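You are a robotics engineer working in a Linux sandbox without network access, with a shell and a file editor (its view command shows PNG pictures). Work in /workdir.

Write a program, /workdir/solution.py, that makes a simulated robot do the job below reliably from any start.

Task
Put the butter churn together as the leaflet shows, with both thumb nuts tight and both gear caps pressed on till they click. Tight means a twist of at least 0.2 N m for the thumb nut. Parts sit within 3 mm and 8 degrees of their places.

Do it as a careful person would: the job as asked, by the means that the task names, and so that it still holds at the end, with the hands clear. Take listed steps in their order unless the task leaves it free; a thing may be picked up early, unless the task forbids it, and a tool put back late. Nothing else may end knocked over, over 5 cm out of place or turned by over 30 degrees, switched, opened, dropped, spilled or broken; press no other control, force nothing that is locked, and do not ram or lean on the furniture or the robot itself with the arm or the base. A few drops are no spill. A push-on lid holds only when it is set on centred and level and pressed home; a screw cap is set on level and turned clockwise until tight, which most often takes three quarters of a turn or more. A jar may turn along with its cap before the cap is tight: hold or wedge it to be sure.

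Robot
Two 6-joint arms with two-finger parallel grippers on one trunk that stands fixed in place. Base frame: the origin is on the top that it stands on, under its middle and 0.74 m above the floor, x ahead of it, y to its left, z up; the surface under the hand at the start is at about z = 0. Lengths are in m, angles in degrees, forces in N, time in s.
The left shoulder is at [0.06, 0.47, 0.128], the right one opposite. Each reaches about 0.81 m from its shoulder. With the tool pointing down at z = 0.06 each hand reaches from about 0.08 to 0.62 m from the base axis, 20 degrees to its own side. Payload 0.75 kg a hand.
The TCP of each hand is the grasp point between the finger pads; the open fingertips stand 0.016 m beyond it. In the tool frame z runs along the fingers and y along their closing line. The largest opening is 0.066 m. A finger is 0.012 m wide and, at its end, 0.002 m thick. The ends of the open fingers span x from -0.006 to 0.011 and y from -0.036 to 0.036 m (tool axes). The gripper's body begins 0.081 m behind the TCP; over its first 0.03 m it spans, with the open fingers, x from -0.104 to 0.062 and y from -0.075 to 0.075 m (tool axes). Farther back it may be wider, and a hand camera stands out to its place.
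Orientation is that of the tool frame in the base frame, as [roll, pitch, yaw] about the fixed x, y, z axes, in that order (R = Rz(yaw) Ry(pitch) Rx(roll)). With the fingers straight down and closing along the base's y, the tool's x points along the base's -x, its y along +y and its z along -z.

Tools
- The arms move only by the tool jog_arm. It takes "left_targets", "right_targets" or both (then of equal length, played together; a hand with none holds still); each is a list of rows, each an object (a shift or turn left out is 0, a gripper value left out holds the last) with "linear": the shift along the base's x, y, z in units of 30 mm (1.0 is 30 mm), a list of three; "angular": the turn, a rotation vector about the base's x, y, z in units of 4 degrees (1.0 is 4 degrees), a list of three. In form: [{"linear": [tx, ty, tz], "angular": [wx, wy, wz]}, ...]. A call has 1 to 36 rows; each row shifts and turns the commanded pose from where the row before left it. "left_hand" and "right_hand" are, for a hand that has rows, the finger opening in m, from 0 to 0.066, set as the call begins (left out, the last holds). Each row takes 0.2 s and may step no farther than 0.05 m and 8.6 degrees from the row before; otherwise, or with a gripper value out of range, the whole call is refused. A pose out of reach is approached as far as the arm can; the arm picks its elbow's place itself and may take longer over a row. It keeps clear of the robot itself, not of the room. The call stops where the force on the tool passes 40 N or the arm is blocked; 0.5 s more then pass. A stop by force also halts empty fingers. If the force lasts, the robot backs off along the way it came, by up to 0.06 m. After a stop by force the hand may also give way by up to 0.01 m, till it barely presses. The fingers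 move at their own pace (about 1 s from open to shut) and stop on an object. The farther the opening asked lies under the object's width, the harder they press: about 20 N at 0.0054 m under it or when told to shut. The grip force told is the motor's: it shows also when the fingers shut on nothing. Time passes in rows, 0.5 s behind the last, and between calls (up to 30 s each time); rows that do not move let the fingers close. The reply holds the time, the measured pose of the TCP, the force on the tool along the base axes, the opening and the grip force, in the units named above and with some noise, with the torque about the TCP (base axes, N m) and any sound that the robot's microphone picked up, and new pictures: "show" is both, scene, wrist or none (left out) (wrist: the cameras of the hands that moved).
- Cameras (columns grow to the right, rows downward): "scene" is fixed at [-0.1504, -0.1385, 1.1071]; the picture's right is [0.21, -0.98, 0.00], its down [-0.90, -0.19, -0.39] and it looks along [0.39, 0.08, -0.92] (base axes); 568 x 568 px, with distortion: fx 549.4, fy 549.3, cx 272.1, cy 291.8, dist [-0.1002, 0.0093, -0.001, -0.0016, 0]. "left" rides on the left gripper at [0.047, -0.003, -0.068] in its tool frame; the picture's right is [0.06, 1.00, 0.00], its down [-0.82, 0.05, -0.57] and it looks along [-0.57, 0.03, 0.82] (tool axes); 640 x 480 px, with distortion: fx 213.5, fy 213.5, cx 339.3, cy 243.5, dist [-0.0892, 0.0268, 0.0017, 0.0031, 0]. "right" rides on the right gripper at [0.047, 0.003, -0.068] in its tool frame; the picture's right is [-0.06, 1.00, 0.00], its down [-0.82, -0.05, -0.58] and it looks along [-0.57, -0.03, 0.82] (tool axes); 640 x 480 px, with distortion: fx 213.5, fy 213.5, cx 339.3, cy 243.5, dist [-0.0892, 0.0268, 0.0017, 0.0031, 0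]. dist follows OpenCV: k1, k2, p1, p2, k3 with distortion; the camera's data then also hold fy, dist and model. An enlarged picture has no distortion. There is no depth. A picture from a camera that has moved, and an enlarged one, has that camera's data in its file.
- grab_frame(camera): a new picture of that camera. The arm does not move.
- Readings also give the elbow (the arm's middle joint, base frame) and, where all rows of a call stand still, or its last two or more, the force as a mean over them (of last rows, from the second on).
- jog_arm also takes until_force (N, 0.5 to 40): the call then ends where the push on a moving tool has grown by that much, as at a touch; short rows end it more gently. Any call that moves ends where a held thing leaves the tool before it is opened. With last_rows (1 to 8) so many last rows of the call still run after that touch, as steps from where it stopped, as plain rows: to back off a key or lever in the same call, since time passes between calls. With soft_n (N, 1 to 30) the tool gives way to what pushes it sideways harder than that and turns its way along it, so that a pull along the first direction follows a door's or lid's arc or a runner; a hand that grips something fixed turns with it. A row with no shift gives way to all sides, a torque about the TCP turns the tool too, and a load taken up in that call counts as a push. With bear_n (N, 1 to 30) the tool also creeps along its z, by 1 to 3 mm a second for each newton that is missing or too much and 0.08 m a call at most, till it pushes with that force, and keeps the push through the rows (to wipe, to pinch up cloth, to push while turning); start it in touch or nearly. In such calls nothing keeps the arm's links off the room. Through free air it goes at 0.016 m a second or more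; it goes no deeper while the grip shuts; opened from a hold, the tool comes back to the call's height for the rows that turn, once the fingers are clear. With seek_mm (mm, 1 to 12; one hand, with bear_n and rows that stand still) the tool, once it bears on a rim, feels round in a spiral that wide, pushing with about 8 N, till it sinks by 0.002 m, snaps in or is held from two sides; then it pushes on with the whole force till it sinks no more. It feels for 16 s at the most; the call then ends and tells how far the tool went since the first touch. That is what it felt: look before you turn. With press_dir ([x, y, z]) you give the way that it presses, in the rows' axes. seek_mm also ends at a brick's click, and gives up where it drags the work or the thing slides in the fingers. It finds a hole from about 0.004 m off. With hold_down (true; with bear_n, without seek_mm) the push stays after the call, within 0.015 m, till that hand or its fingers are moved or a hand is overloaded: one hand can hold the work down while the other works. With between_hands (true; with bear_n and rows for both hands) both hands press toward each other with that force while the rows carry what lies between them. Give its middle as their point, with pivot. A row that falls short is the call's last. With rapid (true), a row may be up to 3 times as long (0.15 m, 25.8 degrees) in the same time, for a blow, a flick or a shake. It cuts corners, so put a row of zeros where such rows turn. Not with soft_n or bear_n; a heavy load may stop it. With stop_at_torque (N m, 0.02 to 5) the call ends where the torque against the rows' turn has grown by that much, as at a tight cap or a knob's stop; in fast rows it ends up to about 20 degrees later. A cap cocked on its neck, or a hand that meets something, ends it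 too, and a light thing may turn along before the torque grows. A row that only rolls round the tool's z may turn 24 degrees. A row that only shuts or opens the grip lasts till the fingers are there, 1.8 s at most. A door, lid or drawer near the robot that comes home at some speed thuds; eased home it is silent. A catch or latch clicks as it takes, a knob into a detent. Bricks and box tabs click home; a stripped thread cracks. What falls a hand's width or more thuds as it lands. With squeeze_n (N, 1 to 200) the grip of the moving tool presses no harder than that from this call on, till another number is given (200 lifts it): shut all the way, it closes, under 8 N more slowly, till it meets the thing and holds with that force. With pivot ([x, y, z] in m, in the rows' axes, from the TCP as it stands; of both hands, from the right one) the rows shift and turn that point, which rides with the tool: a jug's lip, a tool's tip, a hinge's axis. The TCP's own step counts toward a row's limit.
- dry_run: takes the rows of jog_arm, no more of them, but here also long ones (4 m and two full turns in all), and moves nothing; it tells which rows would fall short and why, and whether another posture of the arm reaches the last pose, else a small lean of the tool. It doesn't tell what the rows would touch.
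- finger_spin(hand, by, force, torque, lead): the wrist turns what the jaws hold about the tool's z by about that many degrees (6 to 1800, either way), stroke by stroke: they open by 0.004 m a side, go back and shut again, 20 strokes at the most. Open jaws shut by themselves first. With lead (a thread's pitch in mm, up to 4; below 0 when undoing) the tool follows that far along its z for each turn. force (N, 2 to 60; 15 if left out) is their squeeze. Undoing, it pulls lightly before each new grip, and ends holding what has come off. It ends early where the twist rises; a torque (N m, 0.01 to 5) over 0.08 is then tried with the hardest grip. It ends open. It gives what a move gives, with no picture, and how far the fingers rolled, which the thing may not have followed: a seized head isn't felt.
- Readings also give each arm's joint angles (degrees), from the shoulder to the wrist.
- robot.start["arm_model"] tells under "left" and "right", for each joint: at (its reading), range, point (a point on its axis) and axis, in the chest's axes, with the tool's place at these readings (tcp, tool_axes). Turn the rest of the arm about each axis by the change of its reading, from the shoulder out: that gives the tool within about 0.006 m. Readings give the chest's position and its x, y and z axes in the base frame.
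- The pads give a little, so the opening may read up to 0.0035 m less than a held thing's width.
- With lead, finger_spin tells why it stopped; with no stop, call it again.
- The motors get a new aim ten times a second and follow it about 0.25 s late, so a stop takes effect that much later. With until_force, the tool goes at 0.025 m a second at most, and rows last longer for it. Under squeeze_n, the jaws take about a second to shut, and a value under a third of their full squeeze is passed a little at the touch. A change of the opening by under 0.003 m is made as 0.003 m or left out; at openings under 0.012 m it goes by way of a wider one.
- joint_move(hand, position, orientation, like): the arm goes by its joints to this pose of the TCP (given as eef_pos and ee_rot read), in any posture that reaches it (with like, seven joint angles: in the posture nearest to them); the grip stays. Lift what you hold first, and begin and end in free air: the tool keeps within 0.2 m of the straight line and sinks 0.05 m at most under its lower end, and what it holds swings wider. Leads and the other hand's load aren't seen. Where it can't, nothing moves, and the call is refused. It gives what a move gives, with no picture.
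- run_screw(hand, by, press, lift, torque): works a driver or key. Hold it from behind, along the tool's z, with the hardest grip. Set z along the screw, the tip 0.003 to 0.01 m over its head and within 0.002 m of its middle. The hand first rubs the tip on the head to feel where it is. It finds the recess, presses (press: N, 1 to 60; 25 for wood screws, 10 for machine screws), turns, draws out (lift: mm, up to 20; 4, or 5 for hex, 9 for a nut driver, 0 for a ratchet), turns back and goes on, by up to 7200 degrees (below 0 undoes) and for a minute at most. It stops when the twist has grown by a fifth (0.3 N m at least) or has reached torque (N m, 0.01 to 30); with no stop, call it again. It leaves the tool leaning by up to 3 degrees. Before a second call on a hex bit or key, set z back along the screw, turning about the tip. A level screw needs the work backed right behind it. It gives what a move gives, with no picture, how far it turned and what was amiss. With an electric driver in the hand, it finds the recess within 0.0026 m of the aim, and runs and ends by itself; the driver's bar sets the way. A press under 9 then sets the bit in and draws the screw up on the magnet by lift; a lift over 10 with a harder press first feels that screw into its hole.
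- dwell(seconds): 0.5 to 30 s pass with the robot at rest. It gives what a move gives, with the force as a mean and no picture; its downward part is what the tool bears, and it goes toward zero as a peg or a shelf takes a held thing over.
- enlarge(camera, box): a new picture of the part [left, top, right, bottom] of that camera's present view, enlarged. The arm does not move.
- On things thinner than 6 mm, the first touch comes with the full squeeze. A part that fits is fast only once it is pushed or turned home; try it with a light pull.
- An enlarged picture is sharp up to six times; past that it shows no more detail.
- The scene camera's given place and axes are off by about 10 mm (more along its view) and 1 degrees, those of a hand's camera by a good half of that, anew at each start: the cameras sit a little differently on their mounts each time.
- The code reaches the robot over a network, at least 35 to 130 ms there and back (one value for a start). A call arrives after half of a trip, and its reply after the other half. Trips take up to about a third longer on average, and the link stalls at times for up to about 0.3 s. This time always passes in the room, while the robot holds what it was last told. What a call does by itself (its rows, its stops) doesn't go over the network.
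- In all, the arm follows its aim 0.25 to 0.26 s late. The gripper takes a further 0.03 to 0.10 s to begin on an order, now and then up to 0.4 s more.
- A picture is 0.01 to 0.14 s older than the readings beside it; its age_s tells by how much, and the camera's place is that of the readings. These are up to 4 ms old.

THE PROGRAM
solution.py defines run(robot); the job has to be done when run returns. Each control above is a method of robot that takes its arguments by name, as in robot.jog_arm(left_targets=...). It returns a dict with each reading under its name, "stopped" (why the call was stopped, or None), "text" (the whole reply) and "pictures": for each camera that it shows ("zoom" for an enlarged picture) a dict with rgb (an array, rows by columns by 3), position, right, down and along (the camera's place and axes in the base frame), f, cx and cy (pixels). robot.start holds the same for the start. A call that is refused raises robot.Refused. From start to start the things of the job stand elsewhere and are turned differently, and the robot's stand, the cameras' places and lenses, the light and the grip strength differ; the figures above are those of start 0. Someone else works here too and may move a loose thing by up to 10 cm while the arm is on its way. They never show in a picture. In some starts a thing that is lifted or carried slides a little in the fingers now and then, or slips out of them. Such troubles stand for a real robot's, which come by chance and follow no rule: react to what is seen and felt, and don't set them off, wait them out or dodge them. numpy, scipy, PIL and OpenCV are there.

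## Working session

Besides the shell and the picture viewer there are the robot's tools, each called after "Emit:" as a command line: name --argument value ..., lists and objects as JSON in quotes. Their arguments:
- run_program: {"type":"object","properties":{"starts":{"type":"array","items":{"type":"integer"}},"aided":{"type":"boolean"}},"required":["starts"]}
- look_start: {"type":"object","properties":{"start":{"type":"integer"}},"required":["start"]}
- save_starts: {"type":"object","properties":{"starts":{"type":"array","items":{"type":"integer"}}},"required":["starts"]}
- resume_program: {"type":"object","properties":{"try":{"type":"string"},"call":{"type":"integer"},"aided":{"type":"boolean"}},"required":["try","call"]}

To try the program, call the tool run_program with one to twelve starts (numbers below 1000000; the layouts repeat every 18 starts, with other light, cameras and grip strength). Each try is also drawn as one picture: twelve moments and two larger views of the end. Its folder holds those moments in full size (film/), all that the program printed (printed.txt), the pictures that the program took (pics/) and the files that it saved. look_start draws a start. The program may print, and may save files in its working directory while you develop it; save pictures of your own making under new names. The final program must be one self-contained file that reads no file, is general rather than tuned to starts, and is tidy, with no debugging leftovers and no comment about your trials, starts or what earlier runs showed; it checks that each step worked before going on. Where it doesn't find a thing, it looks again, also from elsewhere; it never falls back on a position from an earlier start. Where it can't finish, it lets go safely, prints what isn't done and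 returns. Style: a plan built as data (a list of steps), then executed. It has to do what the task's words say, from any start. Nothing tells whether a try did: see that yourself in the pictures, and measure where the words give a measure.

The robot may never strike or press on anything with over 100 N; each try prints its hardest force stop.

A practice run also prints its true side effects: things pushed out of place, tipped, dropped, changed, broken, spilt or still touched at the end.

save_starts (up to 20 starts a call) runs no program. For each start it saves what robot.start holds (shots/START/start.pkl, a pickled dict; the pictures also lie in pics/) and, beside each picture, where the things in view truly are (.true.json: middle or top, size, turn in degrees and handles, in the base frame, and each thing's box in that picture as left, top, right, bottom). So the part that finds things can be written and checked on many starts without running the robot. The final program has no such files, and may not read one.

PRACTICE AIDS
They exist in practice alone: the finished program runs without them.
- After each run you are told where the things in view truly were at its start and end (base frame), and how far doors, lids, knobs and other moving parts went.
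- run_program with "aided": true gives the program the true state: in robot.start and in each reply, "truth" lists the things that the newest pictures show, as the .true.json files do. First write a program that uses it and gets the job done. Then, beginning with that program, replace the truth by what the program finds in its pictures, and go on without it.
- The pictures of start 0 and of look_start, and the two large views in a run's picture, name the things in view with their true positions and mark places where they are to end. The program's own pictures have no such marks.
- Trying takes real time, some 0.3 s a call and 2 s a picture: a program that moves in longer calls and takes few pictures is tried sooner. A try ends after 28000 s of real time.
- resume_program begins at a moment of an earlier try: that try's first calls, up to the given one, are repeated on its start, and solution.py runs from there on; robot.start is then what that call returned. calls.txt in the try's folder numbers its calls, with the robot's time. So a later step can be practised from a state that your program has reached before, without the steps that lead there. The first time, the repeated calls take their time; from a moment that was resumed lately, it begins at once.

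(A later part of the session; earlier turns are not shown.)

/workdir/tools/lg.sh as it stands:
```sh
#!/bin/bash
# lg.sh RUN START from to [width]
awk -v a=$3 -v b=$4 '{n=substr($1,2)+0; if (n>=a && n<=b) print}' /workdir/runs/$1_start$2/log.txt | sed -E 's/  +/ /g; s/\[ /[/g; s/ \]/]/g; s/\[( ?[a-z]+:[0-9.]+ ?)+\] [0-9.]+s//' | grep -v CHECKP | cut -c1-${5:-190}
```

```bash
cd /workdir; for s in 0 8 15 2; do echo == $s; tools/lg.sh 025 $s 0 900 170 | awk '/STEP 12/{p=1} p' | grep -E "heard|bear|INSPECT|sink -(1.5|7)|##"; done; grep -h -o "heard: [a-z, ]*" runs/025_*/log.txt | sort | uniq -c
```

```text
== 0
[614 767s] sink -1.5 False in 2: off [0.8 -1.9 1.5] F [-0.7 -1. 10.5] rot [-0.6 -0.2 0.1] open 15.8 behind 8.8
[615 768s] >> jog_arm None heard: snap
[622 774s] INSPECT gear cap height -0.1 miss [-0.3 -0.8 -0.1] TRUE [270. 3. 155.] foot 148 yaw -65 tilt 0 TRUE [270. 3. 72.] foot 0 yaw -81 tilt 0
[622 774s] ## done: set a gear cap onto the shaft
[631 785s] sink -7.0 False in 2: off [0.8 -2.1 1.] F [1.5 -1.8 9.7] rot [-0.4 -0.1 0.1] open 0.0 behind 3.7
[632 788s] bear 12 [274.4 -1.2 180.1] F [-0.3 0.8 13.1]
[633 792s] bear 20 [274.5 -1.2 180.1] F [-1.8 3. 20.3]
[634 796s] bear 30 [274.6 -1.7 180.2] F [-2.9 8.4 30.7]
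[647 807s] INSPECT gear cap height -0.2 miss [-0.2 -0.9 -0.2] TRUE [270. 3. 155.] foot 148 yaw -65 tilt 0 TRUE [270. 3. 72.] foot 0 yaw -81 tilt 0
[647 807s] ## done: press the shaft's cap home
[688 860s] sink -1.5 False in 3: off [-0.7 0.3 1.3] F [-0.7 0.9 10.4] rot [-0.7 -0.3 -0.] open 16.2 behind 9.2
[696 867s] INSPECT gear cap height 1.0 miss [0.2 -0.2 1.] TRUE [325. 10. 156.] foot 149 yaw 159 tilt 0 TRUE [270. 3. 72.] foot 0 yaw -81 tilt 0
[696 867s] ## done: set the other gear cap onto the axle
[709 881s] sink -7.0 False in 6: off [1.9 -0.3 1.4] F [2. -3. 8.4] rot [-0.7 -0.6 -0.] open 0.0 behind 10.4
[710 884s] >> jog_arm None heard: snap
[710 884s] bear 12 [329.7 10.6 181.] F [-0.5 2.9 12.7]
[711 888s] bear 20 [329.8 10.7 181.] F [-4.1 7.4 22.1]
[712 892s] bear 30 [330.3 11. 181.1] F [-6.9 12.2 30.6]
[725 906s] INSPECT gear cap height 0.8 miss [0.2 -0.3 0.8] TRUE [325. 10. 155.] foot 148 yaw 158 tilt 0 TRUE [270. 3. 72.] foot 0 yaw -81 tilt 0
[725 906s] ## done: press the axle's cap home
== 8
[443 541s] sink -1.5 False in 3: off [0.3 -2.6 0.9] F [0.9 -1.7 6.9] rot [-0.7 -0.2 -0.3] open 15.8 behind 9.5
[451 548s] INSPECT gear cap height 0.7 miss [-0.4 -1.2 0.7] TRUE [318. -39. 156.] foot 149 yaw -158 tilt 0 TRUE [318. -40. 72.] foot 0 yaw -90 tilt 0
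[451 548s] ## done: set a gear cap onto the shaft
[461 560s] sink -7.0 False in 2: off [1.4 -1.4 1.1] F [1.4 -2.5 9.1] rot [-0.5 -0.3 -0.2] open 0.0 behind 3.5
[462 564s] >> jog_arm None heard: snap
[462 564s] bear 12 [321.7 -36.9 181.] F [0.9 -1.4 13.5]
[463 567s] bear 20 [321.9 -37.2 180.9] F [-2.6 3.7 21.4]
[464 571s] bear 30 [321.9 -37.9 180.7] F [-5.2 9.7 32.2]
[478 583s] INSPECT gear cap height 0.5 miss [-0.3 -1.3 0.5] TRUE [318. -40. 155.] foot 148 yaw -158 tilt 0 TRUE [318. -40. 72.] foot 0 yaw -90 tilt 0
[478 583s] ## done: press the shaft's cap home
[483 594s] ## setback (set the other gear cap onto the axle): no hand can bring the gear cap to its place
[488 616s] ## setback (set the other gear cap onto the axle): the gear cap is not where it was seen
[524 687s] ## setback (set the other gear cap onto the axle): the gear cap is not where it was seen
[525 691s] ## not done: set the other gear cap onto the axle
[525 691s] ## not done: press the axle's cap home
== 15
[434 488s] ## setback (set a gear cap onto the shaft): the gear cap sits askew in the fingers
[511 574s] sink -1.5 False in 3: off [0.7 -1.3 1.2] F [1.5 -2.3 6.4] rot [-0.7 -0.3 0.] open 16.1 behind 8.2
[519 582s] INSPECT gear cap height 1.3 miss [-0.2 0.1 1.3] TRUE [274. -56. 156.] foot 149 yaw 25 tilt 0 TRUE [274. -56. 72.] foot 0 yaw -85 tilt 0
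[519 582s] ## done: set a gear cap onto the shaft
[530 593s] sink -7.0 False in 2: off [-1. -2.1 -0.1] F [-0.4 -2.5 8.] rot [-0.6 -0.1 -0.] open 0.0 behind 3.7
[531 596s] >> jog_arm None heard: snap
[531 596s] bear 12 [268.8 -56.7 180.] F [0.6 -1. 12.2]
[532 600s] bear 20 [269.3 -57.3 179.7] F [-1. 2.9 21.7]
[533 603s] bear 30 [269.8 -58.3 179.9] F [-3.4 10.2 31.7]
[547 615s] INSPECT gear cap height 0.1 miss [0.3 -0.2 0.1] TRUE [274. -57. 155.] foot 148 yaw 25 tilt 0 TRUE [274. -56. 72.] foot 0 yaw -85 tilt 0
[547 615s] ## done: press the shaft's cap home
[699 866s] ## setback (set the other gear cap onto the axle): the right arm has no free way
[700 868s] ## setback (set the other gear cap onto the axle): the right arm has no free way
[701 870s] ## setback (set the other gear cap onto the axle): the right arm has no free way
[704 876s] ## not done: set the other gear cap onto the axle
[704 876s] ## not done: press the axle's cap home
== 2
[426 490s] sink -1.5 False in 3: off [-0.1 -0. 1.7] F [2.7 -4.4 5.7] rot [-0.6 -0.4 0.] open 15.7 behind 8.0
[434 497s] INSPECT gear cap height 1.5 miss [0. -0.3 1.5] TRUE [325. -52. 156.] foot 149 yaw 64 tilt 0 TRUE [325. -52. 72.] foot 0 yaw -80 tilt 0
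[434 497s] ## done: set a gear cap onto the shaft
[453 515s] sink -7.0 False in 3: off [3. -2.2 1.6] F [2.2 -3.3 7.7] rot [-0.9 -0.5 0.1] open 0.0 behind 7.0
[454 518s] >> jog_arm None heard: snap
[454 518s] bear 12 [328.8 -51.4 179.5] F [0.4 -1.8 13.7]
[455 522s] bear 20 [329. -52. 179.3] F [-0.2 3.2 21.6]
[456 525s] bear 30 [329.8 -53.3 179.1] F [-3.7 8.8 31.5]
[470 540s] INSPECT gear cap height 1.0 miss [0.2 -0.6 1.] TRUE [325. -52. 155.] foot 148 yaw 62 tilt 0 TRUE [325. -52. 72.] foot 0 yaw -80 tilt 0
[470 540s] ## done: press the shaft's cap home
      7 heard: snap
      1 heard: thud
      1 heard: thud 
```

```bash
cd /workdir; tools/lg.sh 025 8 440 530 230; tools/lg.sh 025 15 300 720 200 | grep -v "fit \|approach\|sink"
```

```text
[440 539s] sink 4.0 True in 10: off [-0.6 0.2 3.8] F [-1.8 1.1 -0.3] rot [0.1 0.1 -0.1] open 15.8 behind 4.8
[443 541s] sink -1.5 False in 3: off [0.3 -2.6 0.9] F [0.9 -1.7 6.9] rot [-0.7 -0.2 -0.3] open 15.8 behind 9.5
[451 548s] fit churn churn s=0.38 n=1169 d= [-0.6 0.3 0.4 0. 0. -0.3] at [321. -34.7 0.9] yaw -90 tilt 0.0
[451 548s] fit fitted gear cap s=0.74 n=195 d= [-1.1 -0.5 0.7 -0.6 0.3 0.9] at [320.5 -35.3 150.9] yaw 49 tilt 0.6
[451 548s] INSPECT gear cap height 0.7 miss [-0.4 -1.2 0.7] TRUE [318. -39. 156.] foot 149 yaw -158 tilt 0 TRUE [318. -40. 72.] foot 0 yaw -90 tilt 0
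[451 548s] ## done: set a gear cap onto the shaft
[451 548s] STEP 13 press the shaft's cap home
[459 559s] approach 4.0 in 7: off [0.1 0.4 3.] F [1.5 -0.5 1.3] rot [0.3 0. -0.1] open 0.0
[461 560s] sink -7.0 False in 2: off [1.4 -1.4 1.1] F [1.4 -2.5 9.1] rot [-0.5 -0.3 -0.2] open 0.0 behind 3.5
[462 564s] >> jog_arm None heard: snap
[462 564s] bear 12 [321.7 -36.9 181.] F [0.9 -1.4 13.5]
[463 567s] bear 20 [321.9 -37.2 180.9] F [-2.6 3.7 21.4]
[464 571s] bear 30 [321.9 -37.9 180.7] F [-5.2 9.7 32.2]
[478 583s] fit churn churn s=0.37 n=1133 d= [0.6 0.1 -0.9 -0. -0. 0.3] at [321.1 -35.3 0.] yaw -90 tilt 0.0
[478 583s] fit fitted gear cap s=0.70 n=209 d= [-1.2 -0.6 0.5 -0.5 0.1 2.7] at [320.7 -35.9 149.8] yaw 52 tilt 0.5
[478 583s] INSPECT gear cap height 0.5 miss [-0.3 -1.3 0.5] TRUE [318. -40. 155.] foot 148 yaw -158 tilt 0 TRUE [318. -40. 72.] foot 0 yaw -90 tilt 0
[478 583s] ## done: press the shaft's cap home
[478 583s] STEP 14 set the other gear cap onto the axle
[478 583s] WAY gear cap [450. 197. 8.] left cost 12.7 jaws 33 pick az 0 slant 20 slack 31 | end az -60 slant 20 slack 9 at [376. -36. 149.] 1.0s
[483 594s] loose gear cap s=0.64 n=215 d= [1.5 -0.6 -0.4 -0.4 0.3 24.1] mid [452. 196.5 7.6] yaw 24 tilt 0 TRUE [451. 192. 7.] foot 0 yaw 149 tilt 0 
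[483 594s] WAY gear cap [452. 196. 4.] none 6.3s
[483 594s] ## setback (set the other gear cap onto the axle): no hand can bring the gear cap to its place
[483 594s] STEP 14 set the other gear cap onto the axle
[483 594s] WAY gear cap [452. 196. 4.] none 6.6s
[488 616s] loose gear cap s=0.40 n=155 d= [-0.8 -0.1 -0.2 -3.9 3.6 -77.2] mid [452.2 196. 4.7] yaw -19 tilt 172 TRUE [451. 192. 7.] foot 0 yaw 149 tilt 0 
[488 616s] ## setback (set the other gear cap onto the axle): the gear cap is not where it was seen
[518 653s] calib 0.80 [array([-0.5, 0.6, -0.5, 2.1, 0.6, 1.8]), array([-2. , -0.1, -0.3, 7.2, 0.5, 0.3])] 3s
[518 653s] fit find_stand churn s=0.40 n=1819 d= [1.5 -0.5 0.6 0.1 -0. -0.5] at [316.3 -33. 0.6] yaw -90 tilt 0.1
[518 653s] things stand [316. -33. 73.] | lid [316. -34. 140.] | wheel [370. -35. 157.] | r cap [316. -33. 157.] | gear [316. -34. 142.] | shing [316. -32. 130.] | shaft [316. -32. 93.] | r cap [449. 194. 7.] | pacer [204. 73. 9.]
[518 653s] STEP 14 set the other gear cap onto the axle
[518 653s] WAY gear cap [449. 194. 7.] left cost 12.3 jaws 33 pick az 0 slant 20 slack 30 | end az -60 slant 20 slack 10 at [370. -34. 150.] 1.0s
[524 687s] loose gear cap s=0.63 n=212 d= [2.2 0.4 -1.1 0. 0.3 22.2] mid [451.7 194.8 6.3] yaw 22 tilt 0 TRUE [451. 192. 7.] foot 0 yaw 149 tilt 0 
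[524 687s] ## setback (set the other gear cap onto the axle): the gear cap is not where it was seen
[525 691s] ## not done: set the other gear cap onto the axle
[525 691s] ## not done: press the axle's cap home
[308 378s] INSPECT small gear height 0.1 miss [0.3 0.1 0.1] TRUE [274. -56. 140.] foot 134 yaw 97 tilt 1 TRUE [274. -56. 72.] foot 0 yaw -85 tilt 0
[308 378s] ## done: set the small gear onto the shaft
[308 378s] STEP 11 set the crank wheel onto the lid's axle
[321 378s] WAY crank wheel [209. -501. 24.] right cost 6.7 jaws 34 pick az -34 slant 6 slack 26 | end az 5 slant 0 slack 17 at [325. -53. 137.] 0.4s
[326 390s] loose crank wheel s=0.76 n=481 d= [0.1 0.5 -0.4 6. -1. 5.4] mid [207.3 -500. 23.3] yaw -119 tilt 1 TRUE [209. -498. 23.] foot 0 yaw -119 tilt 0 
[357 390s] WAY crank wheel [207. -500. 23.] right cost 10.1 jaws 34 pick az -28 slant 10 slack 28 | end az 5 slant 10 slack 13 at [325. -53. 137.] 0.7s
[370 407s] load crank wheel s=0.76 n=160 d= [-1.1 0.1 -0.4 0.6 0.2 -0.1] mid [207.4 -499.1 22.7] yaw -119 tilt 1 open 16.1 grip 32.6 TRUE [209. -497. 23.] foot 0 yaw -119 tilt 0 
[373 412s] load crank wheel s=0.71 n=162 d= [-0. 0.5 0. 1.1 0.2 -0.] mid [329.2 -58.1 204.6] yaw -84 tilt 1 open 16.1 grip 32.9 TRUE [334. -56. 203.] foot 179 yaw -85 tilt 2 
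[379 419s] load crank wheel s=0.69 n=164 d= [0. -0. -0. -0. 0.1 0.] mid [328.1 -54.6 211.5] yaw -85 tilt 0 open 16.1 grip 33.0 TRUE [333. -52. 210.] foot 185 yaw -86 tilt 1 
[413 447s] INSPECT crank wheel height -0.6 miss [0.8 -0.2 -0.6] TRUE [330. -52. 158.] foot 135 yaw -85 tilt 0 TRUE [274. -56. 72.] foot 0 yaw -85 tilt 0
[413 447s] ## done: set the crank wheel onto the lid's axle
[413 447s] STEP 12 set a gear cap onto the shaft
[413 447s] WAY gear cap [377. 80. 8.] left cost 14.6 jaws 33 pick az 91 slant 16 slack 17 | end az -69 slant 20 slack 15 at [270. -58. 149.] 1.5s
[419 463s] loose gear cap s=0.65 n=172 d= [0.3 7.2 9. 91.7 12.1 -11.4] mid [377.4 80.6 9.8] yaw -9 tilt 87 TRUE [381. 78. 8.] foot -4 yaw 177 tilt 87 
[419 463s] WAY gear cap [377. 81. 10.] left cost 49.1 jaws 33 pick az 90 slant 17 slack 13 | end az 81 slant 70 slack 2 at [270. -58. 149.] 7.9s
[433 486s] load gear cap s=0.68 n=88 d= [-0.1 1.1 2.1 -0.2 0.1 -0.5] mid [377.9 79.9 10.4] yaw -0 tilt 87 open 16.1 grip 32.8 TRUE [381. 78. 8.] foot -4 yaw 178 tilt 87 
[434 488s] ## setback (set a gear cap onto the shaft): the gear cap sits askew in the fingers
[437 492s] load gear cap s=0.65 n=88 d= [-0. -0. -0. -0.1 -0. 1.5] mid [378.2 79.5 55.5] yaw 1 tilt 86 open 16.1 grip 32.8 TRUE [382. 78. 54.] foot 41 yaw 177 tilt 87 
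[458 510s] STEP 12 set a gear cap onto the shaft
[458 510s] WAY gear cap [385. 239. 20.] left cost 11.4 jaws 33 pick az -121 slant 18 slack 38 | end az -69 slant 20 slack 15 at [270. -58. 149.] 1.2s
[464 527s] loose gear cap s=0.68 n=216 d= [-2. 2.2 0.5 -1.6 2. -6.3] mid [383. 241. 20.] yaw -7 tilt 1 TRUE [388. 238. 19.] foot 12 yaw 63 tilt 0 
[464 527s] WAY gear cap [383. 241. 20.] left cost 11.1 jaws 33 pick az -30 slant 20 slack 15 | end az -69 slant 20 slack 15 at [270. -58. 149.] 1.2s
[475 541s] load gear cap s=0.69 n=67 d= [-0.9 -1.4 0.5 -0. -1.3 0.] mid [381.8 239.4 20.7] yaw 0 tilt 1 open 16.1 grip 33.3 TRUE [387. 237. 19.] foot 12 yaw 63 tilt 0 
[478 546s] load gear cap s=0.68 n=67 d= [0.1 -0.1 -0.1 -0.1 -0.1 0.] mid [276.7 -57.7 193.8] yaw -38 tilt 1 open 16.1 grip 33.1 TRUE [281. -60. 192.] foot 185 yaw 25 tilt 1 
[484 553s] load gear cap s=0.68 n=67 d= [-0.1 0.1 -0. 0.1 -0. 0.] mid [266.9 -57.6 194.7] yaw -38 tilt 0 open 16.1 grip 32.8 TRUE [271. -60. 193.] foot 186 yaw 25 tilt 1 
[519 582s] INSPECT gear cap height 1.3 miss [-0.2 0.1 1.3] TRUE [274. -56. 156.] foot 149 yaw 25 tilt 0 TRUE [274. -56. 72.] foot 0 yaw -85 tilt 0
[519 582s] ## done: set a gear cap onto the shaft
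[519 582s] STEP 13 press the shaft's cap home
[531 596s] >> jog_arm None heard: snap
[531 596s] bear 12 [268.8 -56.7 180.] F [0.6 -1. 12.2]
[532 600s] bear 20 [269.3 -57.3 179.7] F [-1. 2.9 21.7]
[533 603s] bear 30 [269.8 -58.3 179.9] F [-3.4 10.2 31.7]
[547 615s] INSPECT gear cap height 0.1 miss [0.3 -0.2 0.1] TRUE [274. -57. 155.] foot 148 yaw 25 tilt 0 TRUE [274. -56. 72.] foot 0 yaw -85 tilt 0
[547 615s] ## done: press the shaft's cap home
[547 615s] STEP 14 set the other gear cap onto the axle
[547 615s] WAY gear cap [378. 81. 10.] left cost 40.8 jaws 33 pick az 90 slant 17 slack 14 | end az 65 slant 70 slack 21 at [325. -50. 149.] 6.5s
[552 634s] loose gear cap s=0.62 n=168 d= [-1.4 0.2 -1.6 3. -0.2 0.4] mid [376.5 82.7 9.9] yaw 0 tilt 90 TRUE [380. 80. 8.] foot -3 yaw 180 tilt 90 
[552 634s] WAY gear cap [376. 83. 10.] FERRY left cost 60.8 jaws 33 pick az 90 slant 0 slack 23 | end az 45 slant 25 slack 32 at [139. 48. 7.] 8.1s
[565 655s] load gear cap s=0.64 n=69 d= [-0.7 0.8 1.5 -1. 0. -0.] mid [376.2 82.9 9.8] yaw -0 tilt 89 open 16.1 grip 32.9 TRUE [380. 80. 8.] foot -3 yaw 179 tilt 90 
[568 661s] load gear cap s=0.59 n=68 d= [-0.1 -0.1 -0.2 0. 0.2 -0.] mid [139.2 44.4 67.4] yaw -44 tilt 63 open 16.1 grip 32.5 TRUE [143. 43. 67.] foot 53 yaw 122 tilt 64 
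[586 676s] WAY gear cap [134. 43. 11.] FERRY left cost 60.4 jaws 33 pick az -135 slant 25 slack 32 | end az -135 slant 25 slack 32 at [139. 48. 7.] 8.0s
[591 697s] loose gear cap s=0.66 n=108 d= [-3.9 1.6 1. 21.1 -6.9 32.4] mid [130.6 45.3 10.6] yaw -13 tilt 87 TRUE [134. 42. 8.] foot -3 yaw 135 tilt 90 
[591 697s] WAY gear cap [131. 45. 11.] FERRY left cost 76.4 jaws 33 pick az -136 slant 23 slack 31 | end az -135 slant 45 slack 35 at [139. 48. 7.] 7.0s
[607 719s] load gear cap s=0.76 n=47 d= [-1.8 1.7 0.5 0.5 -0.4 0.] mid [127.3 47.5 9.4] yaw -0 tilt 87 open 15.6 grip 32.9 TRUE [131. 45. 9.] foot -2 yaw 134 tilt 90 
[610 722s] load gear cap s=0.82 n=46 d= [-0. -0.1 0.1 -0.3 0. -0.] mid [134.4 37.1 57.9] yaw 1 tilt 64 open 15.6 grip 33.0 TRUE [138. 35. 57.] foot 44 yaw 127 tilt 67 
[628 737s] WAY gear cap [136. 42. 10.] left cost 36.3 jaws 33 pick az -135 slant 5 slack 34 | end az -115 slant 70 slack 22 at [325. -50. 149.] 6.5s
[633 756s] loose gear cap s=0.72 n=155 d= [-3.6 3.7 3. 14.8 -17.4 12.8] mid [129.9 43.3 9.1] yaw 14 tilt 87 TRUE [134. 42. 8.] foot 0 yaw 136 tilt 87 
[633 756s] WAY gear cap [130. 43. 9.] FERRY left cost 77.3 jaws 33 pick az -134 slant 23 slack 33 | end az -135 slant 45 slack 35 at [139. 48. 7.] 6.6s
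[648 776s] load gear cap s=0.64 n=46 d= [0.3 -0.1 -0.8 2. -0.5 -0.] mid [129.4 44.4 9.2] yaw 1 tilt 89 open 16.1 grip 32.8 TRUE [133. 42. 8.] foot 0 yaw 137 tilt 87 
[651 779s] load gear cap s=0.71 n=46 d= [0.1 0. -0.1 -0.3 -0.2 -0.] mid [133. 38.7 58.4] yaw 1 tilt 64 open 16.1 grip 33.2 TRUE [137. 37. 58.] foot 47 yaw 136 tilt 63 
[669 794s] WAY gear cap [136. 43. 10.] left cost 36.3 jaws 33 pick az -134 slant 6 slack 34 | end az -115 slant 70 slack 22 at [325. -50. 149.] 6.7s
[674 813s] loose gear cap s=0.48 n=156 d= [-0.9 1.4 2.4 15.9 -16.8 6.3] mid [132.7 41.6 9.1] yaw 7 tilt 88 TRUE [135. 39. 8.] foot -1 yaw 136 tilt 90 
[674 813s] WAY gear cap [132. 42. 9.] FERRY right cost 53.2 jaws 33 pick az -133 slant 8 slack 16 | end az 15 slant 50 slack 36 at [131. -138. 5.] 8.6s
[681 841s] loose gear cap s=0.62 n=162 d= [2.2 -0.8 5.1 6.2 -6.4 4.1] mid [130.6 36.4 9.7] yaw 4 tilt 91 TRUE [135. 39. 8.] foot -1 yaw 136 tilt 90 
[681 841s] WAY gear cap [131. 36. 10.] FERRY right cost 50.0 jaws 33 pick az -133 slant 2 slack 22 | end az 15 slant 50 slack 36 at [131. -138. 5.] 8.7s
[698 865s] load gear cap s=0.55 n=57 d= [1.2 -0. 0.1 -0.4 -0.1 -0.] mid [131.1 36.2 10.5] yaw -0 tilt 90 open 15.9 grip 32.6 TRUE [135. 39. 9.] foot -1 yaw 136 tilt 90 
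[699 866s] ## setback (set the other gear cap onto the axle): the right arm has no free way
[700 868s] ## setback (set the other gear cap onto the axle): the right arm has no free way
[701 870s] ## setback (set the other gear cap onto the axle): the right arm has no free way
[704 876s] ## not done: set the other gear cap onto the axle
[704 876s] ## not done: press the axle's cap home
```

```bash
cd /workdir; tools/lg.sh 025 1 33 720 220; ls runs/025_start1/dbg/*.jpg | xargs -n1 basename | tr '\n' ' '
```

```text
[33 40s] calib 0.84 [array([-1. , -0.2, 0.2, 1.8, -1.2, -1.2]), array([0.4, 0.1, -0.3, -2.2, 1.3, -0.2])] 3s
[33 40s] fit find_stand stand s=0.49 n=1965 d= [-1.2 0.1 -0.7 0.1 0.2 -2.2] at [324.7 -53.4 -0.7] yaw -86 tilt 0.2
[33 40s] things stand [325. -54. 72.] | lid [416. -340. 34.] | wheel [216. -494. 31.] | r cap [455. 268. 19.] | r cap [480. 394. 8.] | pacer [329. 94. 9.] | gear [450. -57. 7.] | b nut [357. -487. 7.] | b nut [338. -218.
[33 40s] STEP 0 stand the shaft in the jar's bearing
[33 40s] WAY shaft [415. 320. 81.] left cost 9.8 jaws 24 pick az -57 slant 20 slack 41 | end az -56 slant 20 slack 14 at [325. -54. 25.] 1.0s
[39 78s] loose shaft s=0.67 n=461 d= [0. -0.6 0.2 -0.2 0.1 84.7] mid [415.8 319.6 81.1] yaw 178 tilt 0 TRUE [413. 320. 81.] foot 16 yaw -90 tilt 0 
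[39 78s] WAY shaft [416. 320. 81.] left cost 9.8 jaws 24 pick az 13 slant 20 slack 41 | end az -71 slant 20 slack 13 at [325. -54. 25.] 0.8s
[46 89s] approach 36.0 in 6: off [0.2 -0.1 36.3] F [-0.2 -0.4 0.9] rot [-0.1 -0. -0.3] open 23.6
[52 94s] sink -0.2 True in 6: off [0.2 0.4 -0.3] F [0.6 0.3 1.] rot [-0.1 -0.1 0.2] open 23.6 behind 0.0
[55 96s] load shaft s=0.64 n=238 d= [-0.8 0.7 1. 0.4 -0.1 1.5] mid [415.2 319.4 81.5] yaw -0 tilt 0 open 6.8 grip 30.9 TRUE [413. 320. 81.] foot 16 yaw -90 tilt 0 
[57 102s] >> jog_arm stopped in row 17 (left hand): the held thing left the tool; the commanded pose is now the measured one stopped in row 17 (left hand): the held thing left the tool; the commanded pose is now the meas
[57 102s] ## setback (stand the shaft in the jar's bearing): a part slipped out of the left hand
[89 143s] calib 0.83 [array([-0.9, -0.3, 0.2, 1.8, -1.2, -1.3]), array([0.4, 0.1, -0.3, -2.2, 1.3, -0.3])] 3s
[89 143s] fit find_stand stand s=0.48 n=2019 d= [-0.3 0.7 -0.7 0. 0.2 0.] at [325.2 -53.3 -0.7] yaw -86 tilt 0.4
[89 143s] things stand [325. -54. 72.] | lid [417. -340. 32.] | wheel [216. -493. 32.] | r cap [454. 268. 20.] | r cap [482. 395. 6.] | pacer [351. 67. 5.] | gear [451. -57. 5.] | b nut [339. -218. 19.] | b nut [357. -48
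[89 143s] STEP 0 stand the shaft in the jar's bearing
[89 143s] WAY shaft [348. 108. 22.] FERRY left cost 28.5 jaws 24 pick az 114 slant 8 slack 7 | end az 180 slant 0 slack 11 at [200. -86. 10.] 2.0s
[95 180s] loose shaft s=0.51 n=455 d= [5.6 0.2 -2.1 -0.1 -6.2 10.5] mid [348.3 106.1 23.7] yaw 106 tilt 89 TRUE [356. 88. 22.] foot 10 yaw 26 tilt 90 
[95 180s] WAY shaft [348. 106. 24.] left cost 33.7 jaws 24 pick az -62 slant 40 slack 8 | end az 109 slant 50 slack 6 at [325. -54. 25.] 1.0s
[103 198s] approach 17.5 in 7: off [-0.5 0.6 17.7] F [-0.8 -0.4 1.2] rot [0.4 0.4 0.1] open 24.5
[107 201s] sink -0.2 True in 4: off [1. 0.9 -1.3] F [0.1 0.1 1.] rot [0.1 0.1 0.1] open 24.5 behind 0.8
[110 203s] load shaft s=0.38 n=148 d= [4.7 -13.9 6.2 -6.2 -2. 4.8] mid [347.2 110.9 31.6] yaw 22 tilt 96 open 8.7 grip 29.6 TRUE [356. 88. 22.] foot 10 yaw 26 tilt 90 
[111 205s] ## setback (stand the shaft in the jar's bearing): the shaft sits askew in the fingers
[114 208s] load shaft s=0.34 n=151 d= [0.1 0.7 1. 0.8 0. -1.5] mid [347.5 108. 65.8] yaw 14 tilt 88 open 8.7 grip 29.7 TRUE [357. 86. 54.] foot 35 yaw 23 tilt 96 
[121 214s] approach 24.0 in 7: off [0.5 0.4 23.7] F [-0.1 -1.1 0.] rot [0.1 0. -0.1] open 8.7
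[127 218s] sink 6.0 True in 6: off [0.3 0.4 5.2] F [0. -0.5 1.8] rot [-0.2 -0.2 -0.] open 8.7 behind 2.3
[129 220s] sink -8.0 False in 2: off [1. -0.6 3.9] F [-2.1 2.8 9.] rot [-0.6 -0.3 0.1] open 8.7 behind 5.8
[132 224s] STEP 0 stand the shaft in the jar's bearing
[132 224s] WAY shaft [349. 107. 27.] left cost 37.4 jaws 24 pick az -62 slant 40 slack 8 | end az 109 slant 50 slack 6 at [325. -54. 25.] 1.2s
[137 231s] loose shaft s=0.40 n=428 d= [0.4 3.6 -4. -0.2 0. -5.1] mid [351.7 103.4 23.2] yaw 11 tilt 90 TRUE [360. 84. 22.] foot 9 yaw 27 tilt 90 
[137 231s] WAY shaft [352. 103. 23.] left cost 39.4 jaws 24 pick az -67 slant 25 slack 20 | end az -176 slant 70 slack 16 at [325. -54. 25.] 1.3s
[144 244s] approach 17.8 in 6: off [0.5 0.2 17.9] F [0.4 -0.6 1.2] rot [-0.1 0.1 0.2] open 24.5
[147 247s] sink -0.2 True in 3: off [0.3 0.9 -0.1] F [0.6 -0.1 1.4] rot [0.1 0.2 0.1] open 24.5 behind 0.0
[150 249s] load shaft s=0.51 n=174 d= [1.1 10.5 3.7 12.5 -3. 14.4] mid [351.1 106.2 26.3] yaw 30 tilt 78 open 8.7 grip 30.1 TRUE [362. 85. 22.] foot 11 yaw 26 tilt 90 
[156 259s] fit churn stand s=0.63 n=411 d= [-2.1 0.2 1.7 -0. 0. -0.2] at [325.3 -51.2 1.] yaw -86 tilt 0.0
[158 261s] load shaft s=0.33 n=176 d= [-0.2 -1.9 0.6 -1.2 0.2 4.5] mid [320.5 -46.8 150.1] yaw -82 tilt 1 open 8.7 grip 30.7 TRUE [317. -47. 124.] foot 58 yaw -89 tilt 166 
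[162 266s] fit churn stand s=0.47 n=304 d= [0. 0.3 1.6 -0. -0. 0.] at [325.6 -51.2 2.6] yaw -86 tilt 0.0
[164 267s] load shaft s=0.33 n=99 d= [5.7 12.1 6. 10.3 -4.5 -2.1] mid [329.4 -48.5 141.] yaw -88 tilt 11 open 8.7 grip 30.3 TRUE [380. -62. 128.] foot 75 yaw -93 tilt 132 
[185 284s] approach 24.0 in 21: off [0.6 -0. 22.] F [1.1 -1.2 0.6] rot [0.1 -0.2 -0.2] open 8.7
[194 291s] sink 16.0 True in 9: off [-0.6 -0.4 16.1] F [-0.1 -0.1 2.4] rot [-0.1 -0. -0.] open 8.7 behind 6.5
[200 296s] sink -1.5 True in 6: off [-0.9 -0.5 -1.2] F [-0.3 0. 3.6] rot [-0.1 -0.1 -0.1] open 8.7 behind 5.2
[202 297s] >> jog_arm None heard: thud
[208 303s] fit churn stand s=0.63 n=635 d= [0.2 -0.1 -2.3 -0. -0. 0.2] at [325.5 -51.4 0.3] yaw -86 tilt 0.0
[208 303s] fit fitted shaft s=0.14 n=496 d= [-0.7 -2. 6.5 0.5 -0.7 -2.8] at [323.5 -50.8 32.8] yaw -89 tilt 0.9
[208 303s] INSPECT shaft height inf miss [-2.1 0.6 6.5] TRUE [423. -36. 7.] foot -8 yaw -12 tilt 94 TRUE [325. -51. 72.] foot 0 yaw -86 tilt 0
[208 303s] ## setback (stand the shaft in the jar's bearing): the shaft is not on its seat
[209 310s] ## not done: stand the shaft in the jar's bearing
[209 310s] ## not done: slide a paddle onto the shaft
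[209 310s] ## not done: slide the spacer onto the shaft
[209 310s] ## not done: set the lid onto the posts
[209 310s] ## not done: slide the bushing into the lid
[209 310s] ## not done: set the small gear onto the shaft
001_33_find_stand-stand.jpg 002_33_find_stand-stand.jpg 003_33_find_stand-stand.jpg 004_39_loose-shaft.jpg 005_39_loose-shaft.jpg 006_55_load-shaft.jpg 007_89_find_stand-stand.jpg 008_89_find_stand-stand.jpg 009_89_find_stand-stand.jpg 010_95_loose-shaft.jpg 011_95_loose-shaft.jpg 012_110_load-shaft.jpg 013_114_load-shaft.jpg 014_137_loose-shaft.jpg 015_137_loose-shaft.jpg 016_150_load-shaft.jpg 017_156_churn-stand.jpg 018_156_churn-stand.jpg 019_158_load-shaft.jpg 020_162_churn-stand.jpg 021_162_churn-stand.jpg 022_164_load-shaft.jpg 023_208_churn-stand.jpg 024_208_churn-stand.jpg 025_208_churn-stand.jpg 026_208_fitted-shaft.jpg 027_208_fitted-shaft.jpg 
```

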